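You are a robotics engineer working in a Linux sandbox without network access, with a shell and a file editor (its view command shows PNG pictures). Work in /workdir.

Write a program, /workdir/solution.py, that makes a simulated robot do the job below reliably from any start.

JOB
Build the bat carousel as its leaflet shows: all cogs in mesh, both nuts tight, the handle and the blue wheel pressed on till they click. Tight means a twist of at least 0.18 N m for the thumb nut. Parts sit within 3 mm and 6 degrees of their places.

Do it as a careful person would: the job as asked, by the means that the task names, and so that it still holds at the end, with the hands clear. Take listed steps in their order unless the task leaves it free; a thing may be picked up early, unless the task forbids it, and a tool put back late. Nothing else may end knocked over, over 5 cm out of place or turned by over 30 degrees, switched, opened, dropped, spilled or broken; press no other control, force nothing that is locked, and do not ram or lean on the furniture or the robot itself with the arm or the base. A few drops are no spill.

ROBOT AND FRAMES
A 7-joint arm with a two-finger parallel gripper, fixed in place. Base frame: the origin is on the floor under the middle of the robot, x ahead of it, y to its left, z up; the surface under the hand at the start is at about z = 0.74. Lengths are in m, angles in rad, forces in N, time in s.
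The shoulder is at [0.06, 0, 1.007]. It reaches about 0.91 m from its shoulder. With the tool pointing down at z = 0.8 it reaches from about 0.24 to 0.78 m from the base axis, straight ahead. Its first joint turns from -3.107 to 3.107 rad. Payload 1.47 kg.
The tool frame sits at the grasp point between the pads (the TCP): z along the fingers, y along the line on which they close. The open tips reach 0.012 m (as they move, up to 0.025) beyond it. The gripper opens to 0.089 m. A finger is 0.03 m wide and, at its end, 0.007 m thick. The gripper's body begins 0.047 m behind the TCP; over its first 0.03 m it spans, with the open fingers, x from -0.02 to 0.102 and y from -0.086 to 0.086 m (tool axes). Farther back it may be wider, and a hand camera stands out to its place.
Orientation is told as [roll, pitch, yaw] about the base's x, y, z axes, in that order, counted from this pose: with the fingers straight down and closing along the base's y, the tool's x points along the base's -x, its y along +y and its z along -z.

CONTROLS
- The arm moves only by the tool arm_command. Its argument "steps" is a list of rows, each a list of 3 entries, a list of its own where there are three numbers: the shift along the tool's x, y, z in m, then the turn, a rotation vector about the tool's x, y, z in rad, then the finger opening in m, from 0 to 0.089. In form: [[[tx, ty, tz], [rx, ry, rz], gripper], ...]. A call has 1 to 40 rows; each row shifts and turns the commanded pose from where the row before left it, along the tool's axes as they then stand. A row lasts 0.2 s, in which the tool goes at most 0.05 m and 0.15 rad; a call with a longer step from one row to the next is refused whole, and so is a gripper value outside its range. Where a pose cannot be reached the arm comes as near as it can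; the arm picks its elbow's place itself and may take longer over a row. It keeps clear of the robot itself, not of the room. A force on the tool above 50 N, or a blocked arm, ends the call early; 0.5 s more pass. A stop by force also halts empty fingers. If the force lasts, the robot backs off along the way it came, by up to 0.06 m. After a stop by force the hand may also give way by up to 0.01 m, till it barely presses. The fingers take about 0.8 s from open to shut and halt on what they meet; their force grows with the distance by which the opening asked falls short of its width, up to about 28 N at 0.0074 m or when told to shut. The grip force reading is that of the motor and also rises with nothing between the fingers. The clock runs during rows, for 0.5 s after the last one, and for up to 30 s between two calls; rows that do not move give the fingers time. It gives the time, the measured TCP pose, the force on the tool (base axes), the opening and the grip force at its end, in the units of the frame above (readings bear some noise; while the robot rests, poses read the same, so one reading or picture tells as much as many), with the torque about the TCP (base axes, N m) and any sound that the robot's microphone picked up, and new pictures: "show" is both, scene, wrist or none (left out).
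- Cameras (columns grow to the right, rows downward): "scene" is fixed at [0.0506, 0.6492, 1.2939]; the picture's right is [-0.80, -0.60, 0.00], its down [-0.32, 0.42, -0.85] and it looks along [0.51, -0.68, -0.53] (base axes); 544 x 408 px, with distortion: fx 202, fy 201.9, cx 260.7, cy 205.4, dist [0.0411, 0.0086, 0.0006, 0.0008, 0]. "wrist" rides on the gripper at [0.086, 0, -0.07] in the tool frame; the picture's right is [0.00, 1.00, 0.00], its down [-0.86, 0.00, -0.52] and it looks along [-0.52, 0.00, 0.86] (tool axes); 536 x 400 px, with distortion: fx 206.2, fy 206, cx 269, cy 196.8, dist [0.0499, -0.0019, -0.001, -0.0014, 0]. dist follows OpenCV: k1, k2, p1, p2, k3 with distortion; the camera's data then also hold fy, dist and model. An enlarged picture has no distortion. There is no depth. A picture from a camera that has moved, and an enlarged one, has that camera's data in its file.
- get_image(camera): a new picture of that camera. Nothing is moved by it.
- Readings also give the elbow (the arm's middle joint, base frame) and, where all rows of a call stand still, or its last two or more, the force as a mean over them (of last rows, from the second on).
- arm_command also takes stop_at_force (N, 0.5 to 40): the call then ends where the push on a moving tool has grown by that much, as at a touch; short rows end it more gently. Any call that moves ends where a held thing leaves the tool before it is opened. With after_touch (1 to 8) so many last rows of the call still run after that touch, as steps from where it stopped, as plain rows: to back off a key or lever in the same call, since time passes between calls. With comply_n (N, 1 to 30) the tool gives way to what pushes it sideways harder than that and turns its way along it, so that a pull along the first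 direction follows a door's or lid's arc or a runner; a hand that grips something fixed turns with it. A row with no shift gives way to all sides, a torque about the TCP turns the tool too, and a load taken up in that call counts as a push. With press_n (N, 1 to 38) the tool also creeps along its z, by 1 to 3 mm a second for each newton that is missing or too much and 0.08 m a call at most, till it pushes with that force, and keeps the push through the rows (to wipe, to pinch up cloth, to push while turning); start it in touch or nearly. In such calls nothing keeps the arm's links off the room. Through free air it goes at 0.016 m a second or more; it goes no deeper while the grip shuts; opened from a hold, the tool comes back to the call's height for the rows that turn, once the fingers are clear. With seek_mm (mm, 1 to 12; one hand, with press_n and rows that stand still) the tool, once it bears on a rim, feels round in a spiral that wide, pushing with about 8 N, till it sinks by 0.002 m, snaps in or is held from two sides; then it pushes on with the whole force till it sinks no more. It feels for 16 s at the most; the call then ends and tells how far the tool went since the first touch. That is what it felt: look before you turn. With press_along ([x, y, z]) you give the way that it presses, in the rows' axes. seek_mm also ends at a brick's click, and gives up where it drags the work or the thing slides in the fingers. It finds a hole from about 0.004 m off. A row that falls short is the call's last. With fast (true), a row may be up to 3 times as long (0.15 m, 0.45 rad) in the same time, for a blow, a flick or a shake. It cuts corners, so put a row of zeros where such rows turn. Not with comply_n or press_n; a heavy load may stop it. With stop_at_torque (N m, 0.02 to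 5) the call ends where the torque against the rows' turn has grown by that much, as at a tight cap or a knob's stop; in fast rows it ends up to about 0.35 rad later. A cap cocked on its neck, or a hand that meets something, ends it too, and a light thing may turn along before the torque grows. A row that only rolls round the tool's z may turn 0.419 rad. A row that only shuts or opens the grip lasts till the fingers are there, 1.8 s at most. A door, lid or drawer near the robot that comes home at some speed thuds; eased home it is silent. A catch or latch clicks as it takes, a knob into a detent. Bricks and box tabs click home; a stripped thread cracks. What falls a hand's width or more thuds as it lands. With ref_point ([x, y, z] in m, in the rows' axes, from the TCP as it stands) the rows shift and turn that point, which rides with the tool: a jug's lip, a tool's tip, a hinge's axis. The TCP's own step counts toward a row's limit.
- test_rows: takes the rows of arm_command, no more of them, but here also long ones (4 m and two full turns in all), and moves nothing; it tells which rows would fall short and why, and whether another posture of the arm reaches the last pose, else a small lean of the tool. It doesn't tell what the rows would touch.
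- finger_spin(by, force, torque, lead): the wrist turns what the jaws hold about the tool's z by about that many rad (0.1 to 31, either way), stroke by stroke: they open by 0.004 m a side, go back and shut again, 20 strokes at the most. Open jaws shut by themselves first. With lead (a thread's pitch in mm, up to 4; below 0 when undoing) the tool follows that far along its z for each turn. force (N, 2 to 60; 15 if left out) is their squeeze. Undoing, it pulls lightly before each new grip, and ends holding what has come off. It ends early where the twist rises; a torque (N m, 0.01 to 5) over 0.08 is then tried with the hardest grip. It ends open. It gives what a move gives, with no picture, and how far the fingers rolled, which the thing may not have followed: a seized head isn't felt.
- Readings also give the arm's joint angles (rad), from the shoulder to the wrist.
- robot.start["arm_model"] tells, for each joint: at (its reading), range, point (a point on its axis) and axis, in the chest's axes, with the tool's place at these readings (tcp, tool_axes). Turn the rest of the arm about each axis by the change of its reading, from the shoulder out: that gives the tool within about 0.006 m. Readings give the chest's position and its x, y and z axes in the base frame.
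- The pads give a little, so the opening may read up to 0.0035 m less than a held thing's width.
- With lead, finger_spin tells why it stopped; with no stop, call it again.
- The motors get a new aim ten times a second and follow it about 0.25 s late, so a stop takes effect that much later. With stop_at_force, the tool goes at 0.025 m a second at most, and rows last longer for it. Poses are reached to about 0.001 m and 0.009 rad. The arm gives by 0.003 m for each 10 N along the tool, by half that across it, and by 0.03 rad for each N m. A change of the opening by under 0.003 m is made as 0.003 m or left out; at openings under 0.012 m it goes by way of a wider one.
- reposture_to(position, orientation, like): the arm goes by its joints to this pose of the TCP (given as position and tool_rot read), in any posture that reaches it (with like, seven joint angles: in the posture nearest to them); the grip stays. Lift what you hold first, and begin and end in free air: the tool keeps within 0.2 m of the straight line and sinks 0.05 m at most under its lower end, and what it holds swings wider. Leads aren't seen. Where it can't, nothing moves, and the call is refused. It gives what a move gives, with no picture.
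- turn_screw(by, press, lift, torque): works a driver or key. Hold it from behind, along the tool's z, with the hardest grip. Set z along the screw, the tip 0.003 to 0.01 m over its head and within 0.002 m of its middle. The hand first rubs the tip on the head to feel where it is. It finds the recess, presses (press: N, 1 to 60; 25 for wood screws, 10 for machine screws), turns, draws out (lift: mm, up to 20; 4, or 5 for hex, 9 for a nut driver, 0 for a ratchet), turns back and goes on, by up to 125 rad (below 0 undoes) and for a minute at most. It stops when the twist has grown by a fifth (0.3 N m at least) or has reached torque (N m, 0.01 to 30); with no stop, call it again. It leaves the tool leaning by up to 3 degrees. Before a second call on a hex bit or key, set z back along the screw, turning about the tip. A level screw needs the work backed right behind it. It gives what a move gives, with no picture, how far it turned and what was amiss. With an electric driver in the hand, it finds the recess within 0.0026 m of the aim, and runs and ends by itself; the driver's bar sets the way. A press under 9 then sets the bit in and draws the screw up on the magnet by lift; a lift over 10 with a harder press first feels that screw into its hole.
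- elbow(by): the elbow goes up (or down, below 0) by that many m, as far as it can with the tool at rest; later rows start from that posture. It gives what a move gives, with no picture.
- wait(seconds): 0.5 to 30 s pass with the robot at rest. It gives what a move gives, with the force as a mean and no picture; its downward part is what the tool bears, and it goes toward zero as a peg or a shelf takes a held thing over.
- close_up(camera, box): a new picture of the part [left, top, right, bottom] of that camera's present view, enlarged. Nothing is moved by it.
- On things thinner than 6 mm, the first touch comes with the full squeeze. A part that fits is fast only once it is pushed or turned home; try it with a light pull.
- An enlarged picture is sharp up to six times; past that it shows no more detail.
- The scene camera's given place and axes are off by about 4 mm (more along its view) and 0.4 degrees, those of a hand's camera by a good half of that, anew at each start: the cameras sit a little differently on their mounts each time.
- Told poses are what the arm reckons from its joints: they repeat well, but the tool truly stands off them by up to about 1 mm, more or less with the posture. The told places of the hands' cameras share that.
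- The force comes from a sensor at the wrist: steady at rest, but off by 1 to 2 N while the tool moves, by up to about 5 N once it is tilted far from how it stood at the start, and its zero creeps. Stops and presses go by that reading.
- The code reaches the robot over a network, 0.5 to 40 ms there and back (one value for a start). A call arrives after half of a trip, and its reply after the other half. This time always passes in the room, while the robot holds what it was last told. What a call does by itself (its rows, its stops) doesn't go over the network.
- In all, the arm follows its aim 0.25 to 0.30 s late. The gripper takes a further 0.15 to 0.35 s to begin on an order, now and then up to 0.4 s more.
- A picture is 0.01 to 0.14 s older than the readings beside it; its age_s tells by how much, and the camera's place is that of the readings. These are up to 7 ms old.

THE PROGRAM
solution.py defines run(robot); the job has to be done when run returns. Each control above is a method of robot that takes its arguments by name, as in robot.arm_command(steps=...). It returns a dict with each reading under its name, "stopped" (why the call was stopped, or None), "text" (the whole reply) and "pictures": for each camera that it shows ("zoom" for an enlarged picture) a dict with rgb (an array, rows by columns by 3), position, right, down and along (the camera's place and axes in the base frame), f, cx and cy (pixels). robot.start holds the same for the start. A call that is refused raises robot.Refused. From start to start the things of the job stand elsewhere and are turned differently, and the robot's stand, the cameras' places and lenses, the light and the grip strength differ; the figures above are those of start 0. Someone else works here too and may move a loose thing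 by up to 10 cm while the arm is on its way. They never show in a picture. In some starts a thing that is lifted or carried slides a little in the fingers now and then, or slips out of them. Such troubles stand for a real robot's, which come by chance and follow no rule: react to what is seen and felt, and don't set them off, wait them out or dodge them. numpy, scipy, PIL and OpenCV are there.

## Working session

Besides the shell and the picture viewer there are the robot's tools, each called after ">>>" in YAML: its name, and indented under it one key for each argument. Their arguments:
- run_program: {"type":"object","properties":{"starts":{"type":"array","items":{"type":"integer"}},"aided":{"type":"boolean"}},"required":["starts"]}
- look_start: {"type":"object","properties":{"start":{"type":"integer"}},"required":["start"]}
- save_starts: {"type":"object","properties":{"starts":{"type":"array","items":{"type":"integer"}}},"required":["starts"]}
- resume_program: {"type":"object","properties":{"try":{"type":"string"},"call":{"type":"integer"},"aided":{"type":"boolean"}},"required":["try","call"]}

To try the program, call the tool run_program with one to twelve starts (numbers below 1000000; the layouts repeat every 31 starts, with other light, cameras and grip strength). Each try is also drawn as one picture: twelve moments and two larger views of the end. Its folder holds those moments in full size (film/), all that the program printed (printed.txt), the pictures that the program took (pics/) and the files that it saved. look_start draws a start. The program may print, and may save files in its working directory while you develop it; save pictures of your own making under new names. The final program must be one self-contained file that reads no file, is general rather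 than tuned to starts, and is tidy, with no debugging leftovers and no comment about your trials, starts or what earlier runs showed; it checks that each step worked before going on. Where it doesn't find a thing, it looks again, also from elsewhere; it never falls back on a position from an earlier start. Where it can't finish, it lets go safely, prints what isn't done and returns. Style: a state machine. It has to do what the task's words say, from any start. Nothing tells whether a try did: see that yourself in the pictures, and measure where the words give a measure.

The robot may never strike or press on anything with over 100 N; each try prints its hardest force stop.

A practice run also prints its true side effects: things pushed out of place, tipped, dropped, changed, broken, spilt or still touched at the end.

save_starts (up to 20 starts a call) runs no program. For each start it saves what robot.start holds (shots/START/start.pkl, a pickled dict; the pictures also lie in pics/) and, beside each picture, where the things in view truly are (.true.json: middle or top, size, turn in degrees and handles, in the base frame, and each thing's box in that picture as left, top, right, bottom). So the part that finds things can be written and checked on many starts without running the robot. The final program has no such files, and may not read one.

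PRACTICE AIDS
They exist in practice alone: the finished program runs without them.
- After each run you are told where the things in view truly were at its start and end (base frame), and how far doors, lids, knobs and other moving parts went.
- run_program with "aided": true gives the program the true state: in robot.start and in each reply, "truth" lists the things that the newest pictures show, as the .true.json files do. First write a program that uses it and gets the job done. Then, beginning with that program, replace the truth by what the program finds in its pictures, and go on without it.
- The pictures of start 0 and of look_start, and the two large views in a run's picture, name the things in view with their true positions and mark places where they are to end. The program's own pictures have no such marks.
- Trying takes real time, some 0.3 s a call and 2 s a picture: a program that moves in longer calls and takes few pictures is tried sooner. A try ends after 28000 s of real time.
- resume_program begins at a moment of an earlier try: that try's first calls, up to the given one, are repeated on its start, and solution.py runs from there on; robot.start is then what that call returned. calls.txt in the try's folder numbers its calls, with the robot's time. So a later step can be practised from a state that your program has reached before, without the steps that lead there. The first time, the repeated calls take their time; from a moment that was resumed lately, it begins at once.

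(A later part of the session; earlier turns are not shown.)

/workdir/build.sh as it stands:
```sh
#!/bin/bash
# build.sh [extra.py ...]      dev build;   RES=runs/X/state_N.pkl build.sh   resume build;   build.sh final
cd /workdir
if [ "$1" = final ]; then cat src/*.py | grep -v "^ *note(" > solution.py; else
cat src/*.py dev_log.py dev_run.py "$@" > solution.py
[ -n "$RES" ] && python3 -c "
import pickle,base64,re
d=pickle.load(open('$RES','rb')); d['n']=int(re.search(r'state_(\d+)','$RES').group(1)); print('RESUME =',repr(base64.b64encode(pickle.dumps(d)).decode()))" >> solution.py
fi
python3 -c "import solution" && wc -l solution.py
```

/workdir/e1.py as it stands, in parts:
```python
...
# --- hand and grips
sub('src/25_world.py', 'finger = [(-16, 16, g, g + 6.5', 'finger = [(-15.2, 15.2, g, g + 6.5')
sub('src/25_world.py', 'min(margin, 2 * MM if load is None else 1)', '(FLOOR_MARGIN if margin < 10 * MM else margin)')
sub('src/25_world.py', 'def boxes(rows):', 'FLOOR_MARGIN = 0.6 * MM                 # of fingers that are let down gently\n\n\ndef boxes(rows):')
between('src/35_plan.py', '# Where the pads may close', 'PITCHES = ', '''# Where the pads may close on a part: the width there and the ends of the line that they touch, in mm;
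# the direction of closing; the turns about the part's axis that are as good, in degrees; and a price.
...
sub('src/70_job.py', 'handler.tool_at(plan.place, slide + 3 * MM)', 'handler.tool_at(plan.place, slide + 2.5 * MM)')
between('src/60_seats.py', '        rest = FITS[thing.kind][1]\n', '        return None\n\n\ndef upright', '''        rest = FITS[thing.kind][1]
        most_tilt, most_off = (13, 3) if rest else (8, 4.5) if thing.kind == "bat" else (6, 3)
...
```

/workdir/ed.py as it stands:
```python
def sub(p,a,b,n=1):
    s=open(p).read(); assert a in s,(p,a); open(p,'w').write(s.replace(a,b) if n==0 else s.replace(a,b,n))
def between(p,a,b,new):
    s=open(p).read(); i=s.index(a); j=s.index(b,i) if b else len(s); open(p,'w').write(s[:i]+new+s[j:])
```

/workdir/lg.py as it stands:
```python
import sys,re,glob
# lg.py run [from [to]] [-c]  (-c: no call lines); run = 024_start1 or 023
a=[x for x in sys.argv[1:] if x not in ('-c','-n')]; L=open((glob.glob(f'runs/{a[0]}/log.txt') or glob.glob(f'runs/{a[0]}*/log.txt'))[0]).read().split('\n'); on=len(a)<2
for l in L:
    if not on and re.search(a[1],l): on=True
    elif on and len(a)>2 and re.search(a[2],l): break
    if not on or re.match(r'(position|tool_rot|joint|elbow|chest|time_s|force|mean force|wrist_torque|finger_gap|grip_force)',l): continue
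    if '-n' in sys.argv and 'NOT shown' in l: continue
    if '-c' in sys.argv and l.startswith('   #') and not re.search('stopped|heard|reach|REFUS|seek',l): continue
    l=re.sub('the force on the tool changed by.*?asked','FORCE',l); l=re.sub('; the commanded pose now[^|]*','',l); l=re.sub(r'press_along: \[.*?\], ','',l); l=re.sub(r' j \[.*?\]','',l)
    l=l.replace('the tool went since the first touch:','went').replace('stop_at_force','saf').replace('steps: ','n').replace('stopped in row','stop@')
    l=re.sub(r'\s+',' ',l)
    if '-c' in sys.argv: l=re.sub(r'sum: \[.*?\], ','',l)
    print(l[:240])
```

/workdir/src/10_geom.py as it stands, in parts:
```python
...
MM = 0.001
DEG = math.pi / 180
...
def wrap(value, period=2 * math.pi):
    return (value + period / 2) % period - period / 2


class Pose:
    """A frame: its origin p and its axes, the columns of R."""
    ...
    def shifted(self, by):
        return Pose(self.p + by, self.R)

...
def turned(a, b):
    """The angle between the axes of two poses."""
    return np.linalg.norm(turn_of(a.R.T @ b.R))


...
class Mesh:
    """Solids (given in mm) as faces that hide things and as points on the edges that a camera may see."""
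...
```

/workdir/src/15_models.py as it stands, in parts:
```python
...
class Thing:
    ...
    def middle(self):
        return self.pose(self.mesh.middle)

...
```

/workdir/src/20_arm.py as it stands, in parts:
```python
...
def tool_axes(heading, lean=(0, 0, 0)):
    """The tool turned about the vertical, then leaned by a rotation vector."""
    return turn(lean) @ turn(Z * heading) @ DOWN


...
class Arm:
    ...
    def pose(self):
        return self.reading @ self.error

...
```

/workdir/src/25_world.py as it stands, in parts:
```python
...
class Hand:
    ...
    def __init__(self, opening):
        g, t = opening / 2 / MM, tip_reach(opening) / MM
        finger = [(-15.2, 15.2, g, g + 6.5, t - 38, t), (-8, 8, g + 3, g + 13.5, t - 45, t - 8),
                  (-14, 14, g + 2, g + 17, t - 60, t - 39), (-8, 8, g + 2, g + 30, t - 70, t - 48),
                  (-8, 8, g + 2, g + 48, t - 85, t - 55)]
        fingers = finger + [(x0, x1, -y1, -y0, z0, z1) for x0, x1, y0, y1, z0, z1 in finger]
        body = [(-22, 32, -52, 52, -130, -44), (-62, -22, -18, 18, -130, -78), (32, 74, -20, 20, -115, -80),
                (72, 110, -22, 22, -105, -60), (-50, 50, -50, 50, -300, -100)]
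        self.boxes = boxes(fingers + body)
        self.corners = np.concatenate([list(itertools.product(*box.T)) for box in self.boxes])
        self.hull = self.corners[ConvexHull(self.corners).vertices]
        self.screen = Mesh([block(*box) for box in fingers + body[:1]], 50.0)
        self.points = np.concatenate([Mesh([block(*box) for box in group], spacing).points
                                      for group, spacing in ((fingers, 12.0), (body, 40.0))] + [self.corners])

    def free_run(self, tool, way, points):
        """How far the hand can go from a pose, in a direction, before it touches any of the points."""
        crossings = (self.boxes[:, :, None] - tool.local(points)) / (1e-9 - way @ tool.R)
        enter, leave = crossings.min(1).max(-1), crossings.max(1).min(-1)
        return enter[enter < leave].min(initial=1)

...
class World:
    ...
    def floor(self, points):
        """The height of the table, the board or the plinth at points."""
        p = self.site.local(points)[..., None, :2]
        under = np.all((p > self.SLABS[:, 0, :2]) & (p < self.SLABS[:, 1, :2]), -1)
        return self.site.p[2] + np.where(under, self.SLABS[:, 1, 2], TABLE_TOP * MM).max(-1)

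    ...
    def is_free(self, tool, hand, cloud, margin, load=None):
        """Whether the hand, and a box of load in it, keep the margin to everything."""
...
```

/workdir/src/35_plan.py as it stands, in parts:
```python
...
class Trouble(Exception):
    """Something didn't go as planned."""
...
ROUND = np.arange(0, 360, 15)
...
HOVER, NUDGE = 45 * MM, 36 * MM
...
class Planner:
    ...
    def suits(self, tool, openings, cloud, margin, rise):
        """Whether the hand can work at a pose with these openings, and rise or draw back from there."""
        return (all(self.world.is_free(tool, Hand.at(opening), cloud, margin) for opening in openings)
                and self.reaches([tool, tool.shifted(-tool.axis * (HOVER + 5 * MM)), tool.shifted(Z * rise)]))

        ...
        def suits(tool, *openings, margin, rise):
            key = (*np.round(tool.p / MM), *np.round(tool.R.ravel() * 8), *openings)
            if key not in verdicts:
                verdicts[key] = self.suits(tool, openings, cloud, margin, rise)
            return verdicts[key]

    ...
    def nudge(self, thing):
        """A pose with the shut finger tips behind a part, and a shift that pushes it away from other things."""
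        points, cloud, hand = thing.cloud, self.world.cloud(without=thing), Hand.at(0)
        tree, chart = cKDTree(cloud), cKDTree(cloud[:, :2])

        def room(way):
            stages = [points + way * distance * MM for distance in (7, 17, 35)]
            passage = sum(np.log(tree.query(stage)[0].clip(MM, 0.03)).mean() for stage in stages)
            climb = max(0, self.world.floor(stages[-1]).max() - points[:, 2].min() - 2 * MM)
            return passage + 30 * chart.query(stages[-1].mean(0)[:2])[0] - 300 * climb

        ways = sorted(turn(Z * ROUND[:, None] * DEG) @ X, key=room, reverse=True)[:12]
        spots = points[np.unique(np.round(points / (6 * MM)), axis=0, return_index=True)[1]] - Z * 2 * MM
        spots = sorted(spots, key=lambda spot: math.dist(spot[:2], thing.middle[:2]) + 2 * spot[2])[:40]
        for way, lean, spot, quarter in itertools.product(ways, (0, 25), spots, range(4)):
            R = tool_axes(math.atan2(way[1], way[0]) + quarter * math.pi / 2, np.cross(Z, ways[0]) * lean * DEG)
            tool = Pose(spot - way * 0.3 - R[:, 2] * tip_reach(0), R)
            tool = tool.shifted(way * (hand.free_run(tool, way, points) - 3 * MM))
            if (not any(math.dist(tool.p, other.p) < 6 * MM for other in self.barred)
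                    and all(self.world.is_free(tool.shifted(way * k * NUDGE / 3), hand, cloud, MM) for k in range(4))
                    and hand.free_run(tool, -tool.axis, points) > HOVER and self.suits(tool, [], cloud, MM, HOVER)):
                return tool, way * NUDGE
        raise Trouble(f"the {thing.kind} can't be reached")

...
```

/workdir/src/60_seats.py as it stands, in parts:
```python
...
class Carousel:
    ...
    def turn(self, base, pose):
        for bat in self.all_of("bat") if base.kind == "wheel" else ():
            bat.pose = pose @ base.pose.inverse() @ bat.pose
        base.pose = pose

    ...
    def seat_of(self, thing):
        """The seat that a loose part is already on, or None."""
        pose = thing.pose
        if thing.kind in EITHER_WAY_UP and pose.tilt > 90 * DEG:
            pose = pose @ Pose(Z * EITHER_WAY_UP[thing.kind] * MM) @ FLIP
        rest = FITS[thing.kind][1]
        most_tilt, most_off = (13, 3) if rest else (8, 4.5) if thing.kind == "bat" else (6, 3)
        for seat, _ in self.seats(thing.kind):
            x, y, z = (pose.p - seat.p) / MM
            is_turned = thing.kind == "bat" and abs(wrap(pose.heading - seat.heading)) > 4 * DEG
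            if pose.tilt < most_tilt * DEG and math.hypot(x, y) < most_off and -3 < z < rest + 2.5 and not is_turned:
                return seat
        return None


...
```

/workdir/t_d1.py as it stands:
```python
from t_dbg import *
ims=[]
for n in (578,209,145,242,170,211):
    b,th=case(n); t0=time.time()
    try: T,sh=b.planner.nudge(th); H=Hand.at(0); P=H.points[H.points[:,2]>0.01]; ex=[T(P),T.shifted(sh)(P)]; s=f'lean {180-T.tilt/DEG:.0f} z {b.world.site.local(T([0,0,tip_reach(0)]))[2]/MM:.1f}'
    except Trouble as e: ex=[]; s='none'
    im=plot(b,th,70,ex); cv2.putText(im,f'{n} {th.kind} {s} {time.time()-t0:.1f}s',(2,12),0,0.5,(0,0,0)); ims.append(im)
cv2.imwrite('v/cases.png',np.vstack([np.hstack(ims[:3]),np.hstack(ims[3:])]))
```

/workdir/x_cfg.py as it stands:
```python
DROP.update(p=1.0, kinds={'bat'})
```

View /workdir/v/cases.png

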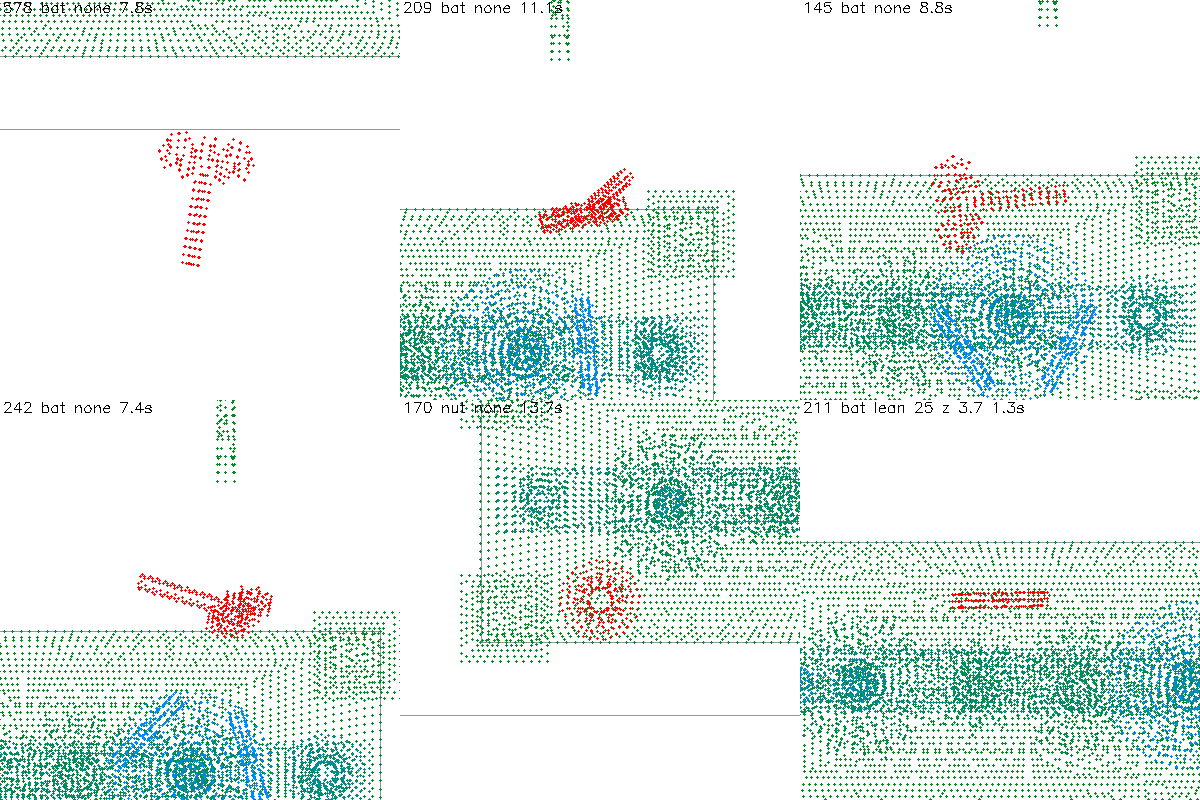

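```bash
cd /workdir && python3 - <<'E'
from ed import *
sub('src/25_world.py','return enter[enter < leave].min(initial=1)','return enter[np.maximum(enter, 0) < leave].min(initial=1)')
between('src/35_plan.py','        ways = sorted(turn(Z * ROUND','        raise Trouble(f"the {thing.kind} can','''        ways = sorted(turn(Z * ROUND[:, None] * DEG) @ X, key=room, reverse=True)[:15]
        spots = np.c_[points[:, :2], np.maximum(points[:, 2] - 3 * MM, self.world.floor(points) + MM)]
        spots = spots[spots[:, 2] < points[:, 2] - MM]
        spots = spots[np.unique(np.round(spots / (6 * MM)), axis=0, return_index=True)[1]]
        spots = sorted(spots, key=lambda spot: math.dist(spot[:2], thing.middle[:2]) + spot[2])[:30]
        for way, lean, spot, quarter in itertools.product(ways, (0, 20, 40), spots, range(4)):
            R = tool_axes(math.atan2(way[1], way[0]) + quarter * math.pi / 2, np.cross(Z, ways[0]) * lean * DEG)
            tool = Pose(spot - way * 0.3, R)
            tool = tool.shifted(-R @ hand.tips.mean(0) - Z * ((hand.tips - hand.tips.mean(0)) @ R[2]).min())
            tool = tool.shifted(way * (hand.free_run(tool, way, points) - 3 * MM))
            if (math.dist(tool.p, spot) < 0.08 and not any(math.dist(tool.p, other.p) < 6 * MM for other in self.barred)
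                    and all(self.world.is_free(tool.shifted(way * k * NUDGE / 3), hand, cloud, MM) for k in range(4))
                    and hand.free_run(tool, -tool.axis, points) > HOVER and self.suits(tool, [], cloud, MM, HOVER)):
                return tool, way * NUDGE
''')
sub('src/25_world.py','''        self.screen = Mesh(''','''        self.tips = self.corners[self.corners[:, 2] == self.corners[:, 2].max()]
        self.screen = Mesh(''')
E
python3 t_d1.py
```

```text
(no output)
```

View /workdir/v/cases.png

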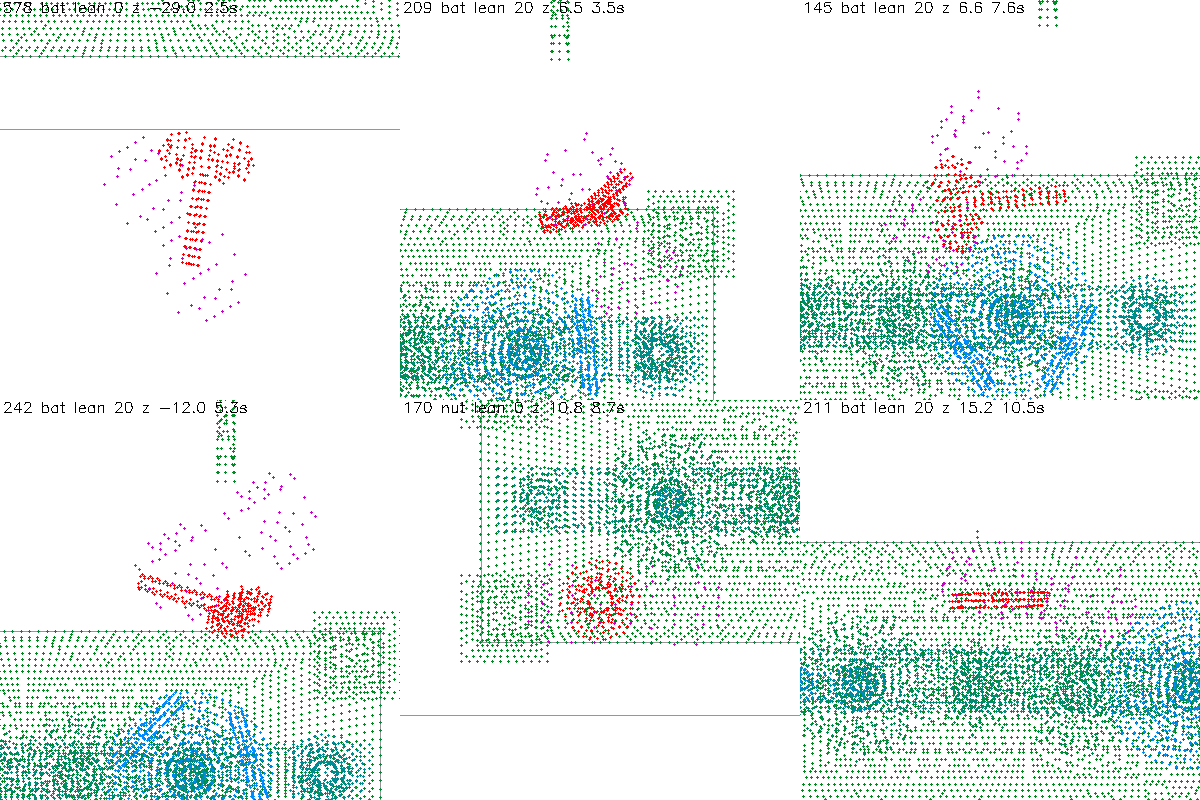

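```bash
cd /workdir && ls runs/028_start1/state* | head -5; RES=runs/028_start1/state_0581.pkl ./build.sh
```

```text
runs/028_start1/state_0368.pkl
runs/028_start1/state_0392.pkl
runs/028_start1/state_0483.pkl
runs/028_start1/state_0581.pkl
runs/028_start1/state_0599.pkl
2199 solution.py
```

>>> resume_program:
  try: "028_start1"
  call: 581
  aided: true

```text
start 1: the program ran to its end; ended at 1983 s after 263 calls; force stops 0; side effects: none; picture: runs/029_start1/film.png
truly, at the start (base frame, m): orange cog middle [0.755, 0.397, 0.779], turned -137.0 degrees; white cog middle [0.402, 0.135, 0.751], turned 93.0 degrees; green cog middle [0.527, 0.412, 0.757], turned 172.0 degrees; purple cog middle [0.721, 0.094, 0.779], turned 147.0 degrees; spacer pillar middle [0.673, 0.355, 0.761], turned -46.0 degrees; spacer pillar middle [0.587, 0.229, 0.761], turned -139.0 degrees; bridge bar middle [0.668, 0.07, 0.763], turned -90.0 degrees; flying bat middle [0.693, -0.09, 0.772], turned -90.0 degrees; flying bat middle [0.693, -0.156, 0.772], turned -90.0 degrees; flying bat middle [0.693, -0.222, 0.772], turned -90.0 degrees; thumb nut middle [0.458, -0.075, 0.75], turned 100.0 degrees; thumb nut middle [0.474, -0.151, 0.756], turned 42.0 degrees; winding handle middle [0.725, 0.018, 0.757], turned -17.0 degrees; bat wheel middle [0.598, -0.21, 0.768], turned -90.0 degrees; carousel plinth middle [0.543, 0.07, 0.782], turned -90.0 degrees; bat carousel board middle [0.618, 0.07, 0.75], turned -90.0 degrees
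truly, at the end (base frame, m): orange cog middle [0.544, 0.128, 0.802], turned -89.0 degrees; white cog middle [0.543, 0.089, 0.783], turned 107.0 degrees; green cog middle [0.544, 0.052, 0.783], turned 120.0 degrees; purple cog middle [0.544, 0.013, 0.802], turned 127.0 degrees; spacer pillar middle [0.543, -0.035, 0.783], turned -173.0 degrees; bridge bar middle [0.543, 0.07, 0.8], turned -90.0 degrees; flying bat middle [0.523, 0.01, 0.871], turned -82.0 degrees; flying bat middle [0.556, -0.006, 0.871], turned -142.0 degrees; flying bat middle [0.552, 0.032, 0.871], turned 156.0 degrees; thumb nut middle [0.543, -0.035, 0.811], turned -145.0 degrees; thumb nut middle [0.544, 0.175, 0.811], turned 64.0 degrees; winding handle middle [0.534, 0.128, 0.837], turned 1.0 degrees; bat wheel middle [0.544, 0.013, 0.841], turned -143.0 degrees; carousel plinth middle [0.543, 0.07, 0.782], turned -90.0 degrees; bat carousel board middle [0.618, 0.07, 0.75], turned -90.0 degrees; bat carousel leaflet middle [0.888, 0.07, 0.873], turned -90.0 degrees
The carousel is built.
parts 14 cpu 68
```

```bash
cd /workdir && python3 lg.py 029_start1 -c -n | cut -c1-200 | grep -v "elbow {"
```

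```text
== nudge bat (after call 581)
 #585 arm {n13, saf: 5, g: 0.0} -> [0.6185, 0.0171, 0.7844] F [0.0, 0.5, 0.0] gap 0.0 stop@ 13: FORCE
== find bat (after call 587)
 shown bat [218.5 124.6 -18.9] tilt 90.0 head 163.3 0.63/414 pic 594 true [1, 1, 1] tilt 90 yaw -180
 shown bat [149.4 119.2 -19.3] tilt 90.0 head -106.4 0.64/402 pic 598 true [0, 1, 1] tilt 90 yaw 180
== choose (call 598) bat direct=False w34 open48 cost 9.87 lean 45->45 tip [ 0. 8.51 26.99] cpu 0.6
== pick bat (after call 598)
 shown bat [149.9 119.2 -19.0] tilt 89.9 head -106.4 0.75/199 pic 601 true [0, 1, 1] tilt 90 yaw 180
 #604 arm {n6, saf: 2, g: 47.6} -> [0.6743, -0.0385, 0.7761] F [-0.5, 0.2, 0.3] gap 0.048 stop@ 4: FORCE
grip kept [-0.17 -0.15 -0. ] [ 0.13 -0.85 0.07]
 shown bat [149.6 119.6 30.9] tilt 89.1 head -106.5 0.85/191 pic 609 true [1, 2, 1] tilt 90 yaw 180
== set_down bat (after call 609)
 #612 arm {n23, saf: 2, g: 21.6} -> [0.4987, 0.328, 0.7935] F [-0.4, -0.2, -0.1] gap 0.034 stop@ 20: FORCE
 left 3.41
 shown bat [-239.7 -29.8 -21.7] tilt 0.6 head 134.9 0.78/201 pic 615 true [0, 3, 1] tilt 0 yaw -179
== choose (call 615) bat direct=True w6 open20 cost 0.56 lean 1->0 tip [ 0. 0. 15.1] cpu 0.2
== pick bat (after call 615)
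 shown bat [-240.5 -30.4 -21.8] tilt 0.3 head 134.8 0.77/130 pic 617 true [1, 2, 1] tilt 0 yaw -179
grip kept [ 0.35 -0.1 0. ] [ 0.27 -0.75 0.33]
 shown bat [-241.3 -31.3 28.4] tilt 1.1 head 134.4 0.60/124 pic 623 true [1, 1, 1] tilt 0 yaw -179
== put_on bat (after call 623)
grip kept [-0.05 0.37 0.01] [-0.69 0.32 -0.82]
 shown bat [37.1 8.9 117.3] tilt 0.8 head 68.4 0.65/126 pic 625 true [0, 1, 1] tilt 1 yaw -180
site change [1.1 0.01 0.02] 0.04 [ 0.56 503.68]
base change [-1.05 -0.24 0.01] -0.1 [ 0.82 375.24]
 #630 arm {n16, saf: 2, g: 0.0} -> [0.5517, 0.0328, 0.8878] F [-0.1, 0.1, 0.0] gap 0.006 stop@ 15: FORCE
 left 0.04
 #631 arm {n4, saf: 4, g: 0.0} -> [0.5527, 0.0328, 0.888] F [-0.2, 0.0, 0.4] gap 0.006 stop@ 4: FORCE
 left 0.24
== check bat (after call 633)
base change [-0.05 -0.12 -0.01] -0.02 [ 0.79 360.17]
 shown bat [37.8 7.8 77.9] tilt 0.2 head 66.7 0.81/114 pic 635 true [0, 1, 0] tilt 0 yaw -179
== choose (call 635) bat direct=False w6 open20 cost 1.57 lean 0->0 tip [ 0. 2. 13.] cpu 0.8
== pick bat (after call 635)
 shown bat [218.4 123.4 -18.9] tilt 90.0 head 163.3 0.77/163 pic 637 true [1, 1, 1] tilt 90 yaw -180
 #640 arm {n6, saf: 2, g: 19.7} -> [0.654, -0.1457, 0.7741] F [-0.4, 0.3, 0.2] gap 0.02 stop@ 3: FORCE
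grip kept [-0.75 -0.06 -0. ] [-0.1 -0.29 -0.04]
 shown bat [218.4 122.7 30.5] tilt 89.7 head 163.4 0.46/83 pic 645 true [1, 1, 1] tilt 91 yaw 180
== set_down bat (after call 645)
 #647 arm {n25, saf: 2, g: 0.0} -> [0.5264, 0.3052, 0.7742] F [-0.2, 0.2, 0.1] gap 0.006 stop@ 20: FORCE
 left 4.36
 shown bat [-229.2 -9.6 -18.8] tilt 90.5 head 150.3 0.75/126 pic 650 true [1, 1, 1] tilt 90 yaw -180
== choose (call 650) bat direct=True w34 open48 cost 9.50 lean 61->30 tip [ -0. -11.49 30.1 ] cpu 0.1
== pick bat (after call 650)
 shown bat [-228.7 -9.0 -18.8] tilt 90.4 head 150.2 0.72/212 pic 652 true [0, 2, 1] tilt 90 yaw -180
 #655 arm {n6, saf: 2, g: 47.6} -> [0.4925, 0.325, 0.7734] F [-0.5, -0.2, 0.1] gap 0.048 stop@ 4: FORCE
grip kept [-0.31 -0.09 0.02] [ 0.02 -1.84 0.26]
 shown bat [-228.3 -8.0 30.4] tilt 88.7 head 149.8 0.84/209 pic 660 true [0, 1, 1] tilt 90 yaw -179
== put_on bat (after call 660)
grip kept [-0.08 0. -0.01] [ 0.05 -0.32 0.07]
 shown bat [74.0 12.5 117.1] tilt 0.7 head 127.2 0.83/209 pic 663 true [1, 0, 1] tilt 1 yaw -180
site change [ 0.13 -0.57 0.02] -0.18 [5.4000e-01 6.3106e+02]
base change [0.1 0.82 0.03] 0.07 [ 0.72 336.3 ]
 #668 arm {n15, saf: 2, g: 21.6} -> [0.5701, -0.0227, 0.9] F [-0.2, 0.0, 0.5] gap 0.034 stop@ 14: FORCE
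 left -0.45
 left -0.39
== check bat (after call 671)
base change [-0.1 -0.1 -0.01] 0.71 [ 0.71 275.55]
 shown bat [73.4 11.9 78.4] tilt 0.7 head 126.9 0.74/188 pic 673 true [0, 2, 0] tilt 5 yaw -179
== find (after call 673)
 shown bat [43.4 63.5 -20.0] tilt 70.9 head -154.6 0.54/362 pic 760 true [2, 1, 1] tilt 72 yaw -149
== nudge bat (after call 760)
== find bat (after call 766)
 shown bat [47.3 68.7 -20.1] tilt 72.3 head -149.8 0.52/372 pic 773 true [1, 1, 1] tilt 73 yaw -151
== choose (call 773) bat direct=False w6 open12 cost 9.47 lean 23->27 tip [ 0.64 -1.55 8.27] cpu 1.3
== pick bat (after call 773)
 shown bat [46.7 69.0 -19.4] tilt 72.3 head -149.9 0.68/140 pic 775 true [1, 0, 0] tilt 73 yaw -151
grip kept [-0.09 0.08 0. ] [-0.42 1.97 0.53]
 shown bat [47.6 69.4 31.6] tilt 73.9 head -150.6 0.54/91 pic 781 true [1, 1, 1] tilt 73 yaw -150
== set_down bat (after call 781)
 #783 arm {n25, saf: 2, g: 0.0} -> [0.5291, 0.315, 0.7771] F [-0.7, -0.2, 0.3] gap 0.006 stop@ 24: FORCE
 left -0.08
== find bat (after call 786)
 shown bat [-229.5 -11.6 -18.6] tilt 90.0 head 149.9 0.66/401 pic 793 true [1, 2, 1] tilt 90 yaw 180
== choose (call 793) bat direct=False w34 open48 cost 9.72 lean 45->45 tip [-0. -8.51 26.99] cpu 0.2
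== pick bat (after call 793)
 shown bat [-228.9 -11.4 -18.7] tilt 89.7 head 149.8 0.77/199 pic 795 true [1, 2, 1] tilt 90 yaw 180
 #798 arm {n6, saf: 2, g: 47.6} -> [0.498, 0.3215, 0.7759] F [-0.9, -0.2, 0.3] gap 0.0472 stop@ 4: FORCE
grip kept [ 0.44 -0.05 0.04] [-0.19 -0.15 0.39]
 shown bat [-229.2 -11.1 31.3] tilt 89.7 head 149.3 0.83/191 pic 803 true [0, 2, 0] tilt 90 yaw -180
== set_down bat (after call 803)
 #805 arm {n25, saf: 2, g: 21.6} -> [0.4997, 0.3266, 0.7935] F [-0.8, 0.1, 0.6] gap 0.034 stop@ 21: FORCE
 left 4.1
 shown bat [-238.8 -29.2 -21.7] tilt 1.0 head -44.8 0.78/201 pic 808 true [0, 2, 1] tilt 0 yaw -180
== choose (call 808) bat direct=True w6 open20 cost 0.67 lean 1->0 tip [ 0. 0. 15.1] cpu 0.0
== pick bat (after call 808)
 shown bat [-238.9 -30.0 -21.8] tilt 0.2 head -44.5 0.76/148 pic 810 true [1, 2, 1] tilt 0 yaw -180
grip kept [-0.33 0.19 -0.01] [-0.59 -0.1 0.96]
 shown bat [-239.9 -30.4 28.0] tilt 0.4 head -45.6 0.51/120 pic 816 true [1, 1, 1] tilt 0 yaw -179
== put_on bat (after call 816)
grip kept [ 0.02 -0.23 0. ] [ 0.1 -0.39 -0.02]
 shown bat [59.9 -21.9 116.7] tilt 0.4 head -172.1 0.56/127 pic 818 true [0, 1, 1] tilt 1 yaw -178
site change [-1.16 2.7 0.01] 0.11 [ 0.67 416.25]
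base change [ 0.72 -2.41 -0.06] -0.83 [ 0.69 317.84]
 #823 arm {n15, saf: 2, g: 0.0} -> [0.522, 0.0101, 0.8862] F [-0.8, -0.1, 0.6] gap 0.006 stop@ 15: FORCE
 left -0.42
 #824 arm {n4, saf: 4, g: 0.0} -> [0.5222, 0.0102, 0.8862] F [-0.9, -0.2, 0.5] gap 0.006 stop@ 4: FORCE
 left -0.42
== check bat (after call 826)
base change [ 0.36 -0.13 -0.04] 0.28 [ 0.73 308.48]
 shown bat [62.3 -20.9 77.0] tilt 0.3 head -172.1 0.76/115 pic 828 true [1, 1, 1] tilt 0 yaw -179
== inspect (after call 828)
base change [-0.02 0.19 0.03] 0.2 [ 0.73 299.07]
 shown bat [39.5 8.8 77.9] tilt 0.8 head 66.5 0.66/142 pic 832 true [0, 1, 0] tilt 0 yaw 180
== find bat (after call 833)
 shown bat [75.2 13.6 77.4] tilt 4.9 head 128.5 0.58/288 pic 837 true [0, 0, 1] tilt 4 yaw 180
== inspect (after call 837)
base change [-0.38 0.15 0.03] -0.04 [ 0.75 292.88]
 shown bat [61.9 -21.3 77.0] tilt 0.6 head -172.3 0.75/135 pic 841 true [2, 1, 1] tilt 0 yaw -179
 shown bat [39.2 8.3 77.9] tilt 1.0 head 66.6 0.67/142 pic 842 true [1, 1, 0] tilt 0 yaw 180
 shown bat [75.6 13.4 77.4] tilt 4.8 head 128.3 0.78/131 pic 843 true [1, 1, 1] tilt 4 yaw -180
```

```bash
cd /workdir && python3 - <<'E'
from ed import *
sub('src/60_seats.py','''is_turned = thing.kind == "bat" and abs(wrap(pose.heading - seat.heading)) > 4 * DEG''','''is_turned = thing.kind == "bat" and turned(pose, seat) > 5.3 * DEG''')
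sub('src/60_seats.py','''most_tilt, most_off = (13, 3) if rest else (8, 4.5) if thing.kind == "bat" else (6, 3)''','''most_tilt, most_off = 13 if rest else 6, 4.5 if thing.kind == "bat" else 3''')
E
echo "DROP.update(p=0.3)" > x_cfg.py && ./build.sh x_drop.py x_cfg.py
```

```text
2223 solution.py
```

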